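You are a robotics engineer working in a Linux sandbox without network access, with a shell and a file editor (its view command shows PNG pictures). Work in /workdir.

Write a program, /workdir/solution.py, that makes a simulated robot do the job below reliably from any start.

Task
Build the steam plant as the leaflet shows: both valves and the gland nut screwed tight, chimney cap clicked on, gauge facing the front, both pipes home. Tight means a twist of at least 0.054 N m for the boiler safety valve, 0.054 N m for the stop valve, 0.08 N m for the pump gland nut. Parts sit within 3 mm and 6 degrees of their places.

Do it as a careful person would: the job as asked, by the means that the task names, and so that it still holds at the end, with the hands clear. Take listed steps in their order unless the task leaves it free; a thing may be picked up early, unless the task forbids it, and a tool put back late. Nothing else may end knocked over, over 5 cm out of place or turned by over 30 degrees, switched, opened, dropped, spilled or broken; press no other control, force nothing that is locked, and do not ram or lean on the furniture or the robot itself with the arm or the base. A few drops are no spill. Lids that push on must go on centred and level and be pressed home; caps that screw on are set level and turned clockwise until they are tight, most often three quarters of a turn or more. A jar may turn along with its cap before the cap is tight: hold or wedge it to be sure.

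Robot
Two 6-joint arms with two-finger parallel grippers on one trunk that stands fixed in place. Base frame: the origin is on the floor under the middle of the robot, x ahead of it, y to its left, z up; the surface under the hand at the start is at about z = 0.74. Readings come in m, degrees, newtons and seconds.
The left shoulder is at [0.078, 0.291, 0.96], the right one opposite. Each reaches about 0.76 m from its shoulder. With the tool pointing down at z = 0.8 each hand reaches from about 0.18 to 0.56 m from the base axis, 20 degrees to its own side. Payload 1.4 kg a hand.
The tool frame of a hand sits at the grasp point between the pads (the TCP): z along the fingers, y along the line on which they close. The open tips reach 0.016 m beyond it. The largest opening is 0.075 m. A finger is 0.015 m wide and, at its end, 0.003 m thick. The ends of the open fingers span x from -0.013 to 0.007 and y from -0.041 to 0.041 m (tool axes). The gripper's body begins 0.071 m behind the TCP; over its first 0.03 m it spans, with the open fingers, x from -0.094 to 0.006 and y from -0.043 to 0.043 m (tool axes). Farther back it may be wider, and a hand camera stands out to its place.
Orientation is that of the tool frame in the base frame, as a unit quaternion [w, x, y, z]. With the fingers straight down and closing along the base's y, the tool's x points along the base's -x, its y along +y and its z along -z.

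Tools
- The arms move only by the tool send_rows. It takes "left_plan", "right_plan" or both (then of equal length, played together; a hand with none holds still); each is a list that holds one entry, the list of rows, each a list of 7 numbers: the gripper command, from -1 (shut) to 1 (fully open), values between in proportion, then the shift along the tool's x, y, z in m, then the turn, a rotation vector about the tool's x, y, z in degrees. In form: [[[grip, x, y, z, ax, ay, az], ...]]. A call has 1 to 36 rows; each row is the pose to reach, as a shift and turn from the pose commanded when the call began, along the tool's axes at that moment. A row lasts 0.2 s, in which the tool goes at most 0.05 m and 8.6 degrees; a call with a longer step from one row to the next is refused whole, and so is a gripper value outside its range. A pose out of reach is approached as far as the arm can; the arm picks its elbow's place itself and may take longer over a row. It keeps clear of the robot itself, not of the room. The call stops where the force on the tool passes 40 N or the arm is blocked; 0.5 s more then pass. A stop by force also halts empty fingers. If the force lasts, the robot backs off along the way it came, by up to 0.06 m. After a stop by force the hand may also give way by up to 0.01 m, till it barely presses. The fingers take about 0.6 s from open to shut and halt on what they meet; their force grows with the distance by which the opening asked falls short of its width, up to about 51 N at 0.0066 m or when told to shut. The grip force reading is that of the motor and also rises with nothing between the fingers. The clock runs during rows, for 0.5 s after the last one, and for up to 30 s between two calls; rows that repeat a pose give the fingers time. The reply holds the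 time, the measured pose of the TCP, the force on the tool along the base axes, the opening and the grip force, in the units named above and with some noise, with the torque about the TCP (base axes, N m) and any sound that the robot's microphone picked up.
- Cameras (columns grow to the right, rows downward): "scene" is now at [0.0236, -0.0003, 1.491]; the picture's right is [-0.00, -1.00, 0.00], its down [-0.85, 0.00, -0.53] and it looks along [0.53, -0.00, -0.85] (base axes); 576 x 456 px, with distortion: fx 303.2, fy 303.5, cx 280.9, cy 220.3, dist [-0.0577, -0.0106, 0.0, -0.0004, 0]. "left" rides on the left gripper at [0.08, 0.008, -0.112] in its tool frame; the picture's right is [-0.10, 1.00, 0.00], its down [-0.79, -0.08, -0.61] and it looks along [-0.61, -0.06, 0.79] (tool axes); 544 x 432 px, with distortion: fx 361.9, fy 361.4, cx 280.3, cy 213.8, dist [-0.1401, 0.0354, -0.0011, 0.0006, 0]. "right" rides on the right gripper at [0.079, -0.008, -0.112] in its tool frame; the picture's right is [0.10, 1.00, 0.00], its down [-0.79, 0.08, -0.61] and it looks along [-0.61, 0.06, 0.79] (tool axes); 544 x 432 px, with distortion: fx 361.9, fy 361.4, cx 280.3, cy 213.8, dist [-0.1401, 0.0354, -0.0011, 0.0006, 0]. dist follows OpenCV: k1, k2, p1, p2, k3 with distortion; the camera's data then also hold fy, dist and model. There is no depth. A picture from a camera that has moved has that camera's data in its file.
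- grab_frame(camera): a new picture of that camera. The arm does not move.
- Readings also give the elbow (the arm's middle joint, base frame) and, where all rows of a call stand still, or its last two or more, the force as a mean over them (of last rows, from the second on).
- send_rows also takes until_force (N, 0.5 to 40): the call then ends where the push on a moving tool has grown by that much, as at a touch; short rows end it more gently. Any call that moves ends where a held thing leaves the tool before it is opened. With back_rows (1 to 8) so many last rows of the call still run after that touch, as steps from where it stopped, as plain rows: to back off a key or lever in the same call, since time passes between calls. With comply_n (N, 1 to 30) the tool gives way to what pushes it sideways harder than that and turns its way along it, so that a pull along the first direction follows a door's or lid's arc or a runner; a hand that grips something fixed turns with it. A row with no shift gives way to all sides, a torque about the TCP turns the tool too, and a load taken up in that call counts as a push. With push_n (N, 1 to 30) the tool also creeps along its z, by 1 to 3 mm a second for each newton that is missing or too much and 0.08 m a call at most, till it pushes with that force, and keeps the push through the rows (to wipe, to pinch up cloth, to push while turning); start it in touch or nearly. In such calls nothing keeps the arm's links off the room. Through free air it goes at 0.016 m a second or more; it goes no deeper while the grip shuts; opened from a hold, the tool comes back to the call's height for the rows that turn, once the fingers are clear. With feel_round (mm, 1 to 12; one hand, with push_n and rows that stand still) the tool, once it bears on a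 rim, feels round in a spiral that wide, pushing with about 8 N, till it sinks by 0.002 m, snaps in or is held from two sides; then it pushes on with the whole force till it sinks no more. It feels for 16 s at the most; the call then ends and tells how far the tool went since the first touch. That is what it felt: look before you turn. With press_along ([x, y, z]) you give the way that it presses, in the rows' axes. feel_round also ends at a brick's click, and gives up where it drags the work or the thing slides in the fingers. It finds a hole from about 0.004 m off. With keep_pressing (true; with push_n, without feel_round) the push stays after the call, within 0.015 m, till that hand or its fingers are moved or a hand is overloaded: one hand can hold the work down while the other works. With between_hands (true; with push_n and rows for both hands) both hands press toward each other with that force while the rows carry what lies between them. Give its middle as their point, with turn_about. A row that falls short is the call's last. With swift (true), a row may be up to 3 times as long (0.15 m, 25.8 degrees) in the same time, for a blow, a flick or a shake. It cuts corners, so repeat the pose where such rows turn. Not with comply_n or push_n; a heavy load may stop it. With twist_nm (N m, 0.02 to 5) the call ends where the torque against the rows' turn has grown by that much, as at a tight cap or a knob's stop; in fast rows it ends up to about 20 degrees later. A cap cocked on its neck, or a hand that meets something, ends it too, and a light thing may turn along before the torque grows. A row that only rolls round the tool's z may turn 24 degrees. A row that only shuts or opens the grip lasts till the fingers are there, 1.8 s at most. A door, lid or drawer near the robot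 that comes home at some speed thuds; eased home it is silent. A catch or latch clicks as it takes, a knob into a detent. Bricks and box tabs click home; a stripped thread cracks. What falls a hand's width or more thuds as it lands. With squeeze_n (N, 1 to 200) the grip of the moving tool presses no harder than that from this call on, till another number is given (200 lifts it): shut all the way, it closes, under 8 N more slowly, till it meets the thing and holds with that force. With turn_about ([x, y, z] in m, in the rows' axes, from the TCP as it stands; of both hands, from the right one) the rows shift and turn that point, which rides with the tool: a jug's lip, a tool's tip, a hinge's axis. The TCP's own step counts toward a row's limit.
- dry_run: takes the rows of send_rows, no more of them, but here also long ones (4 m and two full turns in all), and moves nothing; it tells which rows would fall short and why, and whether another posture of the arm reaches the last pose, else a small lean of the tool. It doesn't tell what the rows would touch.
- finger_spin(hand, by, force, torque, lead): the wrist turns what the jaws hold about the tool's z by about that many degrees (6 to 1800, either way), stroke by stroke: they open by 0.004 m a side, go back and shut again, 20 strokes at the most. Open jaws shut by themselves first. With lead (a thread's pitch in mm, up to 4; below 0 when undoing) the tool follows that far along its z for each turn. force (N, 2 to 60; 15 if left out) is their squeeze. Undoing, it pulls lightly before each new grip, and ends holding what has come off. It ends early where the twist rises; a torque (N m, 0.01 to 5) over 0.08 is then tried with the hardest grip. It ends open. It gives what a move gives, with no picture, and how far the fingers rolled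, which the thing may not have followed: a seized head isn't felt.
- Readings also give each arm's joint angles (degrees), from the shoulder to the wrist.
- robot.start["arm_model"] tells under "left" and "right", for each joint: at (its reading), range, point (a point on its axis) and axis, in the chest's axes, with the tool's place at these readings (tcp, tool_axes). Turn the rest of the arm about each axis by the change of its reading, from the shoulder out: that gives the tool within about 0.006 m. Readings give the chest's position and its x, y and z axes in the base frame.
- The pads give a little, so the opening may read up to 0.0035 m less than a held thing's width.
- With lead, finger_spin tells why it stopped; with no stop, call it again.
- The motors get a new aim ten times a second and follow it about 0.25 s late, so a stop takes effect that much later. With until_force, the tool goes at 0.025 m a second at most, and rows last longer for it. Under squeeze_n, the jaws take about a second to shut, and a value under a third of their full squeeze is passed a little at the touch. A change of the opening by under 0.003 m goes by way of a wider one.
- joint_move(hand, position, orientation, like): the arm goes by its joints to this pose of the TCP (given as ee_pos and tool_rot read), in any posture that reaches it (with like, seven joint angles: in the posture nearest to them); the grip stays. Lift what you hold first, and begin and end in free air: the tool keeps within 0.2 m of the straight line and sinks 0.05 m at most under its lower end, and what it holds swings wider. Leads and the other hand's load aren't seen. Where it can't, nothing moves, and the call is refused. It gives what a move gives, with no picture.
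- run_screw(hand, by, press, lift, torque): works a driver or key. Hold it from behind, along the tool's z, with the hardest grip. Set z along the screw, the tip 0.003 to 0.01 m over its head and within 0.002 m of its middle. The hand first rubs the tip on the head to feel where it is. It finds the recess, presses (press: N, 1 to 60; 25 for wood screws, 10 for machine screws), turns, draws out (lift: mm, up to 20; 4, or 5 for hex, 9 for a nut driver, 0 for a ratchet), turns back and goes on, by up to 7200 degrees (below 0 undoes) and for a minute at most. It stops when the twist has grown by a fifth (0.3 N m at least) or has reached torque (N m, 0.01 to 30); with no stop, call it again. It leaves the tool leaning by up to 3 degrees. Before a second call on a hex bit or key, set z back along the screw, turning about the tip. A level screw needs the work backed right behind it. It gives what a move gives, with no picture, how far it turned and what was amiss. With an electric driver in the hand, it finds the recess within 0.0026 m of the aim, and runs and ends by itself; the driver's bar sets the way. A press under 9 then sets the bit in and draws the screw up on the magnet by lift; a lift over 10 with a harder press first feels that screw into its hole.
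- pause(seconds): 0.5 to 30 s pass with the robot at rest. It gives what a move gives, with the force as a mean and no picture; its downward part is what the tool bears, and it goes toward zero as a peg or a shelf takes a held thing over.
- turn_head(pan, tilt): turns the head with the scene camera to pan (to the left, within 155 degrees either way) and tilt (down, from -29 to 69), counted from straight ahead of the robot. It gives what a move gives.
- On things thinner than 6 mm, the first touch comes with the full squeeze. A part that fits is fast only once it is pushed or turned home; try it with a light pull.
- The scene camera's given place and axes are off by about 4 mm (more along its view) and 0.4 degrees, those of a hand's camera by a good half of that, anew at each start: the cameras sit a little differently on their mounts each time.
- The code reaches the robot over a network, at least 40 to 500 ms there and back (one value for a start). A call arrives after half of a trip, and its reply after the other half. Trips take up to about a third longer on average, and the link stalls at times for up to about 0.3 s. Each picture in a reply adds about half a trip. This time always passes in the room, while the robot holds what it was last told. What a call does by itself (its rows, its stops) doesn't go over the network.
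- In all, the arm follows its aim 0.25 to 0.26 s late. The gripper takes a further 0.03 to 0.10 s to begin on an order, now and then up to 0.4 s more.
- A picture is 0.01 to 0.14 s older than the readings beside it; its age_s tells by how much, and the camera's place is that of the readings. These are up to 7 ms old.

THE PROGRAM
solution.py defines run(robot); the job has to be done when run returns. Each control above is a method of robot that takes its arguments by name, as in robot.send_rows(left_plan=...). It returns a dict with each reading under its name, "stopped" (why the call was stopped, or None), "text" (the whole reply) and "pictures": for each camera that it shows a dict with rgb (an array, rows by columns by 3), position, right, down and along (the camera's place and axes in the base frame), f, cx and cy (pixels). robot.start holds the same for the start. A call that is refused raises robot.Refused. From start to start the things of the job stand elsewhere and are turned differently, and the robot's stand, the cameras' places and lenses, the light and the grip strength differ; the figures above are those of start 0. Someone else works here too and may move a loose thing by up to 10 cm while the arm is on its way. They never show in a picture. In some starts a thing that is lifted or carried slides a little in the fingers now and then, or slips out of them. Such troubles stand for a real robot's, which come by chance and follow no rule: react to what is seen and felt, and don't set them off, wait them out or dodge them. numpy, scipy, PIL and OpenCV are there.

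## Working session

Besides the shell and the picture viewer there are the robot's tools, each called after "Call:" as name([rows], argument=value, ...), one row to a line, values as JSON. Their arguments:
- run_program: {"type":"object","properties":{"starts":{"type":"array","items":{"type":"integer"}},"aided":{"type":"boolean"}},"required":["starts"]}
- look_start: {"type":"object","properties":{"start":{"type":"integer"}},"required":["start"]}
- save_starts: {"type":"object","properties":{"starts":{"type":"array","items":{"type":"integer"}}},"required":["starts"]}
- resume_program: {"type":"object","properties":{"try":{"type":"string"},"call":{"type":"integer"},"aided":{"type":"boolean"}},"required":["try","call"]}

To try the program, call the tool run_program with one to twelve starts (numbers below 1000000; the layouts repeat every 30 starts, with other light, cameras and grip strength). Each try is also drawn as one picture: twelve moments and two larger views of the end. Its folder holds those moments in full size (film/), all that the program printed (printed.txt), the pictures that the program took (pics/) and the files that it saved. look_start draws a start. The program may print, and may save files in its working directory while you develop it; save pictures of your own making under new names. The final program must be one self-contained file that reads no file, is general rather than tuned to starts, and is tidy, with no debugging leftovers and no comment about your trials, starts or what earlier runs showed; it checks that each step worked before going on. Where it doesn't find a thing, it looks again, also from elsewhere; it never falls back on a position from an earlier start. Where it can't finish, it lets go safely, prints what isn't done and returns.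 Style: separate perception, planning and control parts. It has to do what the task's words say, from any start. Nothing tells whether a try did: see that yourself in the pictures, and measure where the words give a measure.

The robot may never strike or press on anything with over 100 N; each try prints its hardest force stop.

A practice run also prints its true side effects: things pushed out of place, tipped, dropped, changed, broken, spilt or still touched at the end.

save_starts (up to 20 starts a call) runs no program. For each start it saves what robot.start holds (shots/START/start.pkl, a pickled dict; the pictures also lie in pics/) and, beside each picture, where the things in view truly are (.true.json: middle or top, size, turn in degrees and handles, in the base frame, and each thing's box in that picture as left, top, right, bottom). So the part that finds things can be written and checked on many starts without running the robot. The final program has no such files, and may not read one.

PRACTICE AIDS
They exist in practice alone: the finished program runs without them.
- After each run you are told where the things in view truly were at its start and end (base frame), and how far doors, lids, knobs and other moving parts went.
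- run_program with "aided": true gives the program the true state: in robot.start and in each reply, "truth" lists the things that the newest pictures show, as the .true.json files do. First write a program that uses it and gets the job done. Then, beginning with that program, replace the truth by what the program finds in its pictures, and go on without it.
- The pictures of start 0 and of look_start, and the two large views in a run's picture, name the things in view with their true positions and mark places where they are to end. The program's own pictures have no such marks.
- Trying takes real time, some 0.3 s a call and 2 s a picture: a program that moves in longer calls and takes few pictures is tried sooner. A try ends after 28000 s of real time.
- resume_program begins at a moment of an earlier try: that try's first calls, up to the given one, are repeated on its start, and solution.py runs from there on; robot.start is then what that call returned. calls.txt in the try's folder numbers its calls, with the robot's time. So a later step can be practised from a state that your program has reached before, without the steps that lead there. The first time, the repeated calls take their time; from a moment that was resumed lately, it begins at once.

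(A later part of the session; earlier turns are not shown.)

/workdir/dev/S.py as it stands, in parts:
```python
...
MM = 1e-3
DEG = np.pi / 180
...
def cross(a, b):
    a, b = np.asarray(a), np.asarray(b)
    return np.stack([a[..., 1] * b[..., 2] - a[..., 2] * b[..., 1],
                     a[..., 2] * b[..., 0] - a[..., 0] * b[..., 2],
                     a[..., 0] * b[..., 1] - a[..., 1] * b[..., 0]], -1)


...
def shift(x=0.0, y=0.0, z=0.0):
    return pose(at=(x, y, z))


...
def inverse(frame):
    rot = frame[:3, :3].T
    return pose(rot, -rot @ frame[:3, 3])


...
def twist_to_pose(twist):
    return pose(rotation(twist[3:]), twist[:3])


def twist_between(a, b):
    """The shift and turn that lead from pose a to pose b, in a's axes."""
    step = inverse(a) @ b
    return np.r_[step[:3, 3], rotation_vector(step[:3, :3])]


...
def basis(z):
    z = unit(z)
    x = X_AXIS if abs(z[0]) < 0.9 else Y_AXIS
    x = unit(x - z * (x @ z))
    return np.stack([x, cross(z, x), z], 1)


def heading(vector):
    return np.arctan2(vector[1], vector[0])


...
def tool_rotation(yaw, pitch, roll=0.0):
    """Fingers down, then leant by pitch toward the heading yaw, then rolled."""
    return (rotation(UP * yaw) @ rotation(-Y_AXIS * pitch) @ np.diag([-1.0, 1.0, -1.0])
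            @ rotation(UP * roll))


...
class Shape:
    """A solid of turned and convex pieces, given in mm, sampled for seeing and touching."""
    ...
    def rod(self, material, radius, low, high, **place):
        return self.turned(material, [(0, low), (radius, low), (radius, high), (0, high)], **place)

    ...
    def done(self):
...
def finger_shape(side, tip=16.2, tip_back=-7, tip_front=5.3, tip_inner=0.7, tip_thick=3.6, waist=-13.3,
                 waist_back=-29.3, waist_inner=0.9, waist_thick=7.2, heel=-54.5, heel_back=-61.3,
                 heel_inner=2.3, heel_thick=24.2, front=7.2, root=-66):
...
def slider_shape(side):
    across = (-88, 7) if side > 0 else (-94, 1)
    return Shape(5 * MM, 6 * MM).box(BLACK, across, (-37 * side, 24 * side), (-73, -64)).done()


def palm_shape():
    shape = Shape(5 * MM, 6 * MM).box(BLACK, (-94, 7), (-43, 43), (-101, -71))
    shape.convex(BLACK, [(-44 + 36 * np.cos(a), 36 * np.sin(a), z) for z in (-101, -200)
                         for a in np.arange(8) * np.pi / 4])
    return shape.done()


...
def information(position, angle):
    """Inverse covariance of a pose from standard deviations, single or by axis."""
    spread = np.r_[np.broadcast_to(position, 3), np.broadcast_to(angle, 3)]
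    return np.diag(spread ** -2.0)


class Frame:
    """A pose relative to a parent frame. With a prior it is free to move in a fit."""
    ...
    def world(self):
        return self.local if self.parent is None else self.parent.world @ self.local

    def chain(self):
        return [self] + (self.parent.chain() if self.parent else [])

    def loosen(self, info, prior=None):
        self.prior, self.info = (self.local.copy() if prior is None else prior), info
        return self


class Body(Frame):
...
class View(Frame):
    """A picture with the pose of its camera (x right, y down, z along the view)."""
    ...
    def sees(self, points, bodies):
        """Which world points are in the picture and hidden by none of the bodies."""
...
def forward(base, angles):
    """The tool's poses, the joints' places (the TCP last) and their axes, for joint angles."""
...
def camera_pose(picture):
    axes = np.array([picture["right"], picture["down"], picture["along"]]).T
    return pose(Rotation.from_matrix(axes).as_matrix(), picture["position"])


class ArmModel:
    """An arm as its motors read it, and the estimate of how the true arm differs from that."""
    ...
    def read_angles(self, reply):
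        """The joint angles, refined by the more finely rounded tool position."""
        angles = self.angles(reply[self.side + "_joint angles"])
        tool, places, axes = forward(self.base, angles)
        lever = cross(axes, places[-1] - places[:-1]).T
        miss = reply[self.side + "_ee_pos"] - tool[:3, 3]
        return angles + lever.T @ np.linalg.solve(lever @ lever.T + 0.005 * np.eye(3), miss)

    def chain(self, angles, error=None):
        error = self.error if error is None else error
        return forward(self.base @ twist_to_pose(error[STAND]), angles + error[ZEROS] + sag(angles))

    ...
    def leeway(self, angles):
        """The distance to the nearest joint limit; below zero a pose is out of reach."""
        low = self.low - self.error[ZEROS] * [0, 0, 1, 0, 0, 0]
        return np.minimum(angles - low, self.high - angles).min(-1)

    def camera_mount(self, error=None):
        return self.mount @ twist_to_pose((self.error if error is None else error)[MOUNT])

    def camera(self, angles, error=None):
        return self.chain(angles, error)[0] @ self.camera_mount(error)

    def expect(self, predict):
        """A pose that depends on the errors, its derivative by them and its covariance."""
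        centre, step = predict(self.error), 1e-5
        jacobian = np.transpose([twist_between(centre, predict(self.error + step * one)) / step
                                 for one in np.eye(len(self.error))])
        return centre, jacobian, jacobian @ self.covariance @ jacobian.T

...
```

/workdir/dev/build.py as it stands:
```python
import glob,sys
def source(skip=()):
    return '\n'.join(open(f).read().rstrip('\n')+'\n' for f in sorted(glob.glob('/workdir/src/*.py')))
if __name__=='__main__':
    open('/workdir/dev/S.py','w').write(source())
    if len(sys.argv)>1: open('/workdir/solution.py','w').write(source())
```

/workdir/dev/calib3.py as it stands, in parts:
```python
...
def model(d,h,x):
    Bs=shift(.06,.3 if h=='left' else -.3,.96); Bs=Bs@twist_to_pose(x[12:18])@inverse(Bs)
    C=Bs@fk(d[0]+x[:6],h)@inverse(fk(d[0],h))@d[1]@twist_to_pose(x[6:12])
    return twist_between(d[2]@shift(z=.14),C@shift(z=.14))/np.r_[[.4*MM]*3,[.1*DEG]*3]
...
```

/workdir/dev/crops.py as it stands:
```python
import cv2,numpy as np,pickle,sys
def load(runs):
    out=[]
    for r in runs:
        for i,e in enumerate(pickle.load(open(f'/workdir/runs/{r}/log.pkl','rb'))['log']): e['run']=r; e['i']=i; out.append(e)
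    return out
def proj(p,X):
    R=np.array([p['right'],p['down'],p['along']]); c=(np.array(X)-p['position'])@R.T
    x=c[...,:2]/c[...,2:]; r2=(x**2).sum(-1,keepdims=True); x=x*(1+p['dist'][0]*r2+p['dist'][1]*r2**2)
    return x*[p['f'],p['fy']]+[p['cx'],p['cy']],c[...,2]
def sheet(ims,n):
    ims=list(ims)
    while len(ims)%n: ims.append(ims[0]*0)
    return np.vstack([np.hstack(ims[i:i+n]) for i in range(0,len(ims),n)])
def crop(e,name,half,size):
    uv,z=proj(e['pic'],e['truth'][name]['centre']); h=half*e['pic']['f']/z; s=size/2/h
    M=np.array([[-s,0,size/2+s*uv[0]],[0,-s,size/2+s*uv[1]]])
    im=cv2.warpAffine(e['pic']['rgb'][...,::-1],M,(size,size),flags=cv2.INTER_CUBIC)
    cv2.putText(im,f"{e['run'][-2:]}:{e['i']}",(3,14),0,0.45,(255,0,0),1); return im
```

```bash
cd /workdir/dev; cat > ../src/40_hand.py <<'E'

# =============================================================================
# Control: one arm
# =============================================================================

ROW_SHIFT, ROW_TURN, MOST_ROWS = 45 * MM, 8 * DEG, 36
WIDEST = 75 * MM
STIFFNESS = np.array([80.0, 80, 80, 40, 10, 10])
POSE_SCATTER = np.diag(np.r_[np.full(3, 0.6 * MM), np.full(3, 0.15 * DEG)] ** 2)
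FINGERS = {side: finger_shape(side) for side in (1, -1)}
SLIDERS = {side: slider_shape(side) for side in (1, -1)}
PALM = palm_shape()
LINK = Shape(20 * MM, 20 * MM).rod(WHITE, 42, -40, 300).done()


class Trouble(Exception):
    """A step did not go as planned."""


def gripper_bodies(tool, opening):
    bodies = [Body("palm", PALM, np.eye(4), tool)]
    for side in (1, -1):
        place = shift(y=side * opening / 2)
        bodies += [Body("finger", FINGERS[side], place, tool),
                   Body("slider", SLIDERS[side], place, tool)]
    return bodies


def straight(start, goal, step=5 * MM):
    """Poses along a straight line, without the first."""
    twist = twist_between(start, goal)
    count = int(max(np.linalg.norm(twist[:3]) / step, np.linalg.norm(twist[3:]) / (4 * DEG))) + 1
    return np.array([start @ twist_to_pose(twist * (i + 1) / count) for i in range(count)])


class Hand:
    """Moves one arm and keeps track of its aim, its true pose and its load."""

    def __init__(self, rig, side):
        self.rig, self.side = rig, side
        self.model = ArmModel(side, rig.robot.start)
        self.frame = Frame(np.eye(4))
        self.correction = np.eye(4)
        self.load = None
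        self.asked = WIDEST
        self.read(rig.robot.start)
        self.aim = self.angles

    def read(self, reply):
        self.angles = self.model.read_angles(reply)
        self.opening = reply[self.side + "_finger_gap"]
        self.force = np.array(reply.get(self.side + "_mean force",
                                        reply[self.side + "_contact_force"]))
        self.refresh()

    def refresh(self):
        self.frame.local = self.correction @ self.model.tool(self.angles)

    @property
    def pose(self):
        return self.frame.local

    def solve(self, poses):
        return self.model.solve(inverse(self.correction) @ poses)

    def bodies(self):
        """The gripper and the long links as they now stand."""
        places = self.model.chain(self.angles)[1]
        links = [Body("link", LINK, pose(basis(b - a), a)) for a, b in zip(places[1:3], places[2:4])]
        return gripper_bodies(Frame(self.pose), self.opening) + links

    def send(self, aims, opening=None, **options):
        """Plays motor angles as rows, one a row."""
        self.asked = self.asked if opening is None else float(np.clip(opening, 0, WIDEST))
        for first in range(0, len(aims), MOST_ROWS):
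            batch = np.asarray(aims[first:first + MOST_ROWS])
            origin = forward(self.model.base, self.aim)[0]
            rows = [[2 * self.asked / WIDEST - 1,
                     *(twist_between(origin, tool) / [1, 1, 1, DEG, DEG, DEG]).tolist()]
                    for tool in forward(self.model.base, batch)[0]]
            reply = self.rig.call("send_rows", **{self.side + "_plan": [rows]}, **options)
            self.aim = self.angles if reply["stopped"] else batch[-1]
            if reply["stopped"]:
                break
        return reply

    def paced(self, path, pace):
        """Rows along a path of motor angles, eased in and out, at a share of the top speed."""
        path = np.vstack([self.aim, path])
        fine = np.vstack([path[:1]] + [np.linspace(a, b, int(abs(b - a).max() / (2 * DEG)) + 2)[1:]
                                       for a, b in zip(path, path[1:])])
        tools = forward(self.model.base, fine)[0]
        shifts = np.linalg.norm(np.diff(tools[:, :3, 3], axis=0), axis=1)
        turns = np.arccos(np.clip(((tools[1:, :3, :3] * tools[:-1, :3, :3]).sum((1, 2)) - 1) / 2, -1, 1))
        cost = np.r_[0, np.cumsum(np.maximum(shifts / ROW_SHIFT, turns / ROW_TURN) + 1e-9)] / pace
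        speeds = np.ones(int(cost[-1] + 2))
        speeds[[0, -1]] = 0.5
        marks = np.cumsum(speeds) * cost[-1] / speeds.sum()
        return np.transpose([np.interp(marks, cost, joint) for joint in fine.T])

    def follow(self, path, pace=1.0, opening=None, **options):
        return self.send(self.paced(path, pace), opening, **options)

    def travel(self, path, pace=1.0, opening=None):
        """A move through free air, after which the aim is tied to the readings anew."""
        self.correction = np.eye(4)
        reply = self.follow(path, pace, opening)
        if reply["stopped"]:
            raise Trouble(f"the {self.side} arm was stopped: {reply['stopped']}")
        self.aim = self.aim + 0.3 * (self.angles - self.aim)

    def yielding(self, angles, force):
        """By how much the aims must lead the joints for the tool to exert a force."""
        _, places, axes = forward(self.model.base, angles)
        return cross(axes, places[-1] - places[:-1]) @ force / STIFFNESS

    def look(self):
        """A picture from the hand's camera, placed by the readings."""
        picture = self.rig.call("grab_frame", camera=self.side)["pictures"][self.side]
        return self.view_of(picture)

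    def view_of(self, picture):
        place, jacobian, spread = self.model.expect(lambda error: self.model.camera(self.angles, error))
        view = View(picture, place)
        view.hand, view.angles, view.jacobian = self, self.angles, jacobian
        view.loosen(np.linalg.inv(spread + POSE_SCATTER))
        view.tool = Frame(inverse(self.model.camera_mount()), view)
        view.screens = gripper_bodies(view.tool, self.opening) + self.rig.other(self).bodies()
        return view


class Rig:
    """The link to the robot."""

    def __init__(self, robot):
        self.robot = robot
        self.hands = [Hand(self, side) for side in ("left", "right")]
        self.text = ""

    def other(self, hand):
        return self.hands[hand is self.hands[0]]

    def call(self, name, **arguments):
        try:
            reply = getattr(self.robot, name)(**arguments)
        except self.robot.Refused as refusal:
            raise Trouble(f"{name} was refused: {refusal}") from refusal
        if "left_ee_pos" in reply:
            self.text = reply["text"]
            for hand in self.hands:
                hand.read(reply)
        return reply

    def overview(self, pan, tilt):
        """A picture from the head camera."""
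        self.call("turn_head", pan=pan, tilt=tilt)
        picture = self.call("grab_frame", camera="scene")["pictures"]["scene"]
        view = View(picture, camera_pose(picture)).loosen(information(5 * MM, 0.5 * DEG))
        view.screens = [body for hand in self.hands for body in hand.bodies()]
        return view
E
python3 build.py
cat > rec.py <<'E'
"""wraps the robot: logs calls, keeps truth and pictures"""
import pickle,time,numpy as np,cv2
class Rec:
    def __init__(s,robot,keep=True):
        s._r=robot; s.start=robot.start; s.Refused=robot.Refused; s.log=[]; s.truth={}; s.n=0; s.keep=keep; s._up(robot.start)
    def _up(s,r):
        for t in r.get('truth',[]): s.truth[t['name']]=t
    def __getattr__(s,name):
        def f(**k):
            r=getattr(s._r,name)(**k); s._up(r); s.n+=1
            if s.keep: s.log.append((name,k,r))
            return r
        return f
    def save(s,**extra): pickle.dump(dict(start=s.start,log=s.log,truth=s.truth,**extra),open('rec.pkl','wb'))
E
cat > cover.py <<'E'
from viz import *
import pickle
class Fake:
    start=pickle.load(open('/workdir/shots/0/start.pkl','rb'))
rig=Rig(Fake)
SURVEY=[(0.30,0.20,1.0,-20,12),(0.24,0.12,0.97,-45,-8),(0.44,0.14,0.98,-30,22),(0.40,0.17,0.97,50,12),(0.46,0.38,1.0,10,22),(0.37,0.50,0.97,-65,10),(0.25,0.36,0.98,15,-8)]
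X,Y=np.meshgrid(np.arange(.2,.86,.04),np.arange(.7,-.61,-.04),indexing='ij'); P=np.c_[X.ravel(),Y.ravel(),X.ravel()*0+.76]; N=np.zeros(len(P),int)
for h,s in zip(rig.hands,(1,-1)):
    for x,y,z,yaw,p in SURVEY:
        h.angles=h.solve(pose(tool_rotation(s*yaw*DEG,p*DEG),(x,s*y,z))); h.opening=0; h.refresh(); v=h.view_of(Fake.start['pictures'][h.side]); v.screens=v.screens[:5]
        N+=v.sees(P,[])&(np.linalg.norm(P-v.world[:3,3],axis=1)<.6)
        if s>0: print(h.angles/DEG,h.model.leeway(h.angles)/DEG)
print(N.reshape(X.shape)[::-1])
E
python3 cover.py
```

```text
[-22.25  -3.27  12.92 -21.16   0.1    2.25] 19.155044485598797
[-44.64  13.5    4.07  -9.14  -0.61  -0.48] 7.135951497430585
[-22.27  20.82  -9.29 -33.15  -3.25  -7.06] 31.150727923750985
[-19.52  20.34  -7.71 -16.47  10.87  69.1 ] 14.465104158912828
[ 11.26  20.15 -12.84 -29.05  -0.31  -1.26] 27.0455982882672
[ 30.33  21.93  -9.96 -10.66  -9.4  -95.42] 8.662082320529551
[16.69  1.67 15.51 -8.44  0.52 -1.66] 6.440659996599107
[[0 0 0 0 0 0 1 0 1 1 2 2 1 2 2 2 1 0 0 1 2 2 1 1 2 2 1 1 0 1 0 0 0]
 [0 0 0 1 1 1 1 1 2 1 3 3 3 3 3 2 1 2 2 1 2 3 3 3 3 3 1 2 1 1 1 1 1]
 [0 1 1 1 1 1 1 0 2 3 4 3 3 3 3 3 2 2 2 1 3 3 3 3 3 3 3 2 1 1 1 1 1]
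 [1 1 1 1 1 1 1 2 2 3 4 4 3 3 4 4 3 1 1 2 4 4 3 3 4 4 3 2 2 2 1 1 1]
 [1 1 1 1 1 1 2 2 3 4 5 5 5 5 5 5 5 2 1 4 5 6 5 5 5 5 4 3 2 2 2 1 1]
 [1 1 1 1 1 2 2 3 3 3 5 5 6 7 6 5 4 3 3 4 5 6 8 7 6 5 3 3 3 2 2 2 1]
 [1 1 1 1 2 2 2 3 3 3 4 6 7 6 7 5 5 4 3 5 5 7 7 7 6 5 3 3 3 2 2 2 2]
 [0 2 1 2 3 3 3 5 3 3 4 6 6 7 7 6 6 6 6 6 6 7 7 7 6 4 3 3 5 3 3 3 2]
 [1 2 2 2 3 3 3 4 4 4 3 5 6 6 7 6 7 5 5 7 6 7 6 6 5 3 4 4 4 3 3 4 2]
 [1 1 1 2 3 2 2 3 3 3 4 4 5 5 6 7 6 5 5 5 7 6 5 5 5 5 3 3 3 2 2 3 2]
 [1 1 1 2 2 3 2 3 3 2 3 5 5 6 6 5 6 5 5 5 5 6 6 5 5 4 2 3 3 2 3 2 2]
 [1 1 1 2 2 3 3 2 3 4 4 5 5 7 6 5 4 3 3 4 5 6 7 6 5 5 4 3 2 3 3 2 2]
 [0 1 1 2 2 3 3 3 2 3 5 5 6 5 5 5 4 2 2 4 6 5 5 6 5 5 3 2 3 3 3 2 2]
 [0 1 1 2 2 2 3 3 3 3 3 5 4 5 5 5 3 2 2 3 5 5 5 4 4 3 3 3 3 3 2 2 2]
 [0 0 1 1 1 1 2 3 3 3 4 3 4 4 4 6 4 4 4 4 5 5 4 4 3 4 3 3 3 3 2 1 1]
 [0 0 1 1 1 1 2 2 2 2 3 3 3 4 4 4 3 4 4 4 3 4 4 3 3 3 3 2 2 2 1 1 1]
 [0 0 0 1 1 1 1 2 2 2 3 3 3 2 3 3 2 2 3 2 3 3 3 3 3 3 2 2 2 1 1 1 1]]
```

```bash
cd /workdir; cat > solution.py <<'E'
import os,sys; os.environ['OPENBLAS_NUM_THREADS']='1'; sys.path.insert(0,'/workdir/dev')
from S import *
from rec import Rec
SURVEY=[(0.30,0.20,1.0,-20,12),(0.24,0.12,0.97,-45,-5),(0.44,0.14,0.98,-30,22),(0.40,0.17,0.97,50,12),(0.46,0.38,1.0,10,22),(0.37,0.50,0.97,-65,10),(0.25,0.36,0.98,15,-5)]
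def run(robot):
    R=Rec(robot); rig=Rig(R); L,Rt=rig.hands
    def go(h,x,y,z,yaw,p,roll=0,**k): h.travel([h.solve(pose(tool_rotation(yaw*DEG,p*DEG,roll*DEG),(x,y,z)))],**k)
    def park(h,s): go(h,.22,s*.5,1.02,s*50,10,opening=0)
    for h,s in zip(rig.hands,(1,-1)): park(h,s)
    rig.overview(0,54)
    for h,s in zip(rig.hands,(1,-1)):
        for x,y,z,yaw,p in SURVEY: go(h,x,s*y,z,s*yaw,p); h.look()
        park(h,s)
    rig.overview(20,50); rig.overview(-20,50)
    n=len(R.log); T=R.truth; extra=[]
    if os.getcwd().endswith(('start9','start12')):
        c=np.array(T['wide copper pipe']['centre'])+[0.135,0.015,0]
        def lookat(h,t,yaw,p,d,op=.075):
            Rm=tool_rotation(yaw*DEG,p*DEG); M=h.model.mount; at=t-Rm@(M[:3,3]+M[:3,2]*d); a=h.solve(pose(Rm,at)); print(at,h.model.leeway(a)/DEG)
            if h.model.leeway(a)>0:
                h.travel([h.solve(pose(Rm,[at[0],at[1],max(at[2],.93)])),a] if at[2]<.93 else [a],opening=op); h.look()
        for nm in('copper feed tank','feed pump'):
            t=np.array(T[nm]['centre']); yaw=heading(t-Rt.model.base[:3,3])/DEG
            for p,back in((-5,.06),(0,.03),(10,.07)): lookat(Rt,t+back*np.array([np.cos(yaw*DEG),np.sin(yaw*DEG),0])+[0,0,.02],yaw,p,.2)
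        go(Rt,.36,-.22,1.0,50,60,opening=.075)
        for a in((.36,.12,.90,0,0,0),(.40,.12,.92,0,35,0),(.36,.12,.90,0,0,70),(.36,.12,.90,0,0,-60)):
            go(L,*a,opening=.075); Rt.look()
        park(Rt,-1)
        for y in(-.06,.06): go(L,c[0]+.12,c[1]+y+.03,.92,-10,62,opening=.075); L.look()
        for p in(5,35):
            go(L,c[0],c[1]+.045,.92,-25,p,opening=0); go(L,c[0],c[1]+.045,.80,-25,p)
            T0=L.pose.copy(); rr=L.follow(L.solve(straight(T0,shift(z=-.05)@T0)),.2,until_force=4); print(rr['text'][:400]); L.aim=L.angles; T0=L.pose.copy(); a0=L.aim
            for d in(0,2,4,6,8,12,16,20,12,4,0,-4):
                r=L.send([L.solve(shift(z=-d*MM)@T0)]*4); extra.append((p,d,L.aim,L.angles,r['left_mean force'],r['left_torque'],r['stopped']))
                print(p,d,((L.aim-L.angles)/DEG).round(2),r['left_mean force'],r['left_torque'],((L.pose-T0)[:3,3]*1e3).round(1),r['stopped'])
                if r['stopped']: break
            L.follow(L.solve(straight(L.pose,shift(z=.05)@T0)))
        go(L,.3,.25,1,0,10)
    R.save(n=n,extra=extra)
E
python3 -c "import ast;ast.parse(open('solution.py').read())"
```

```text
(no output)
```

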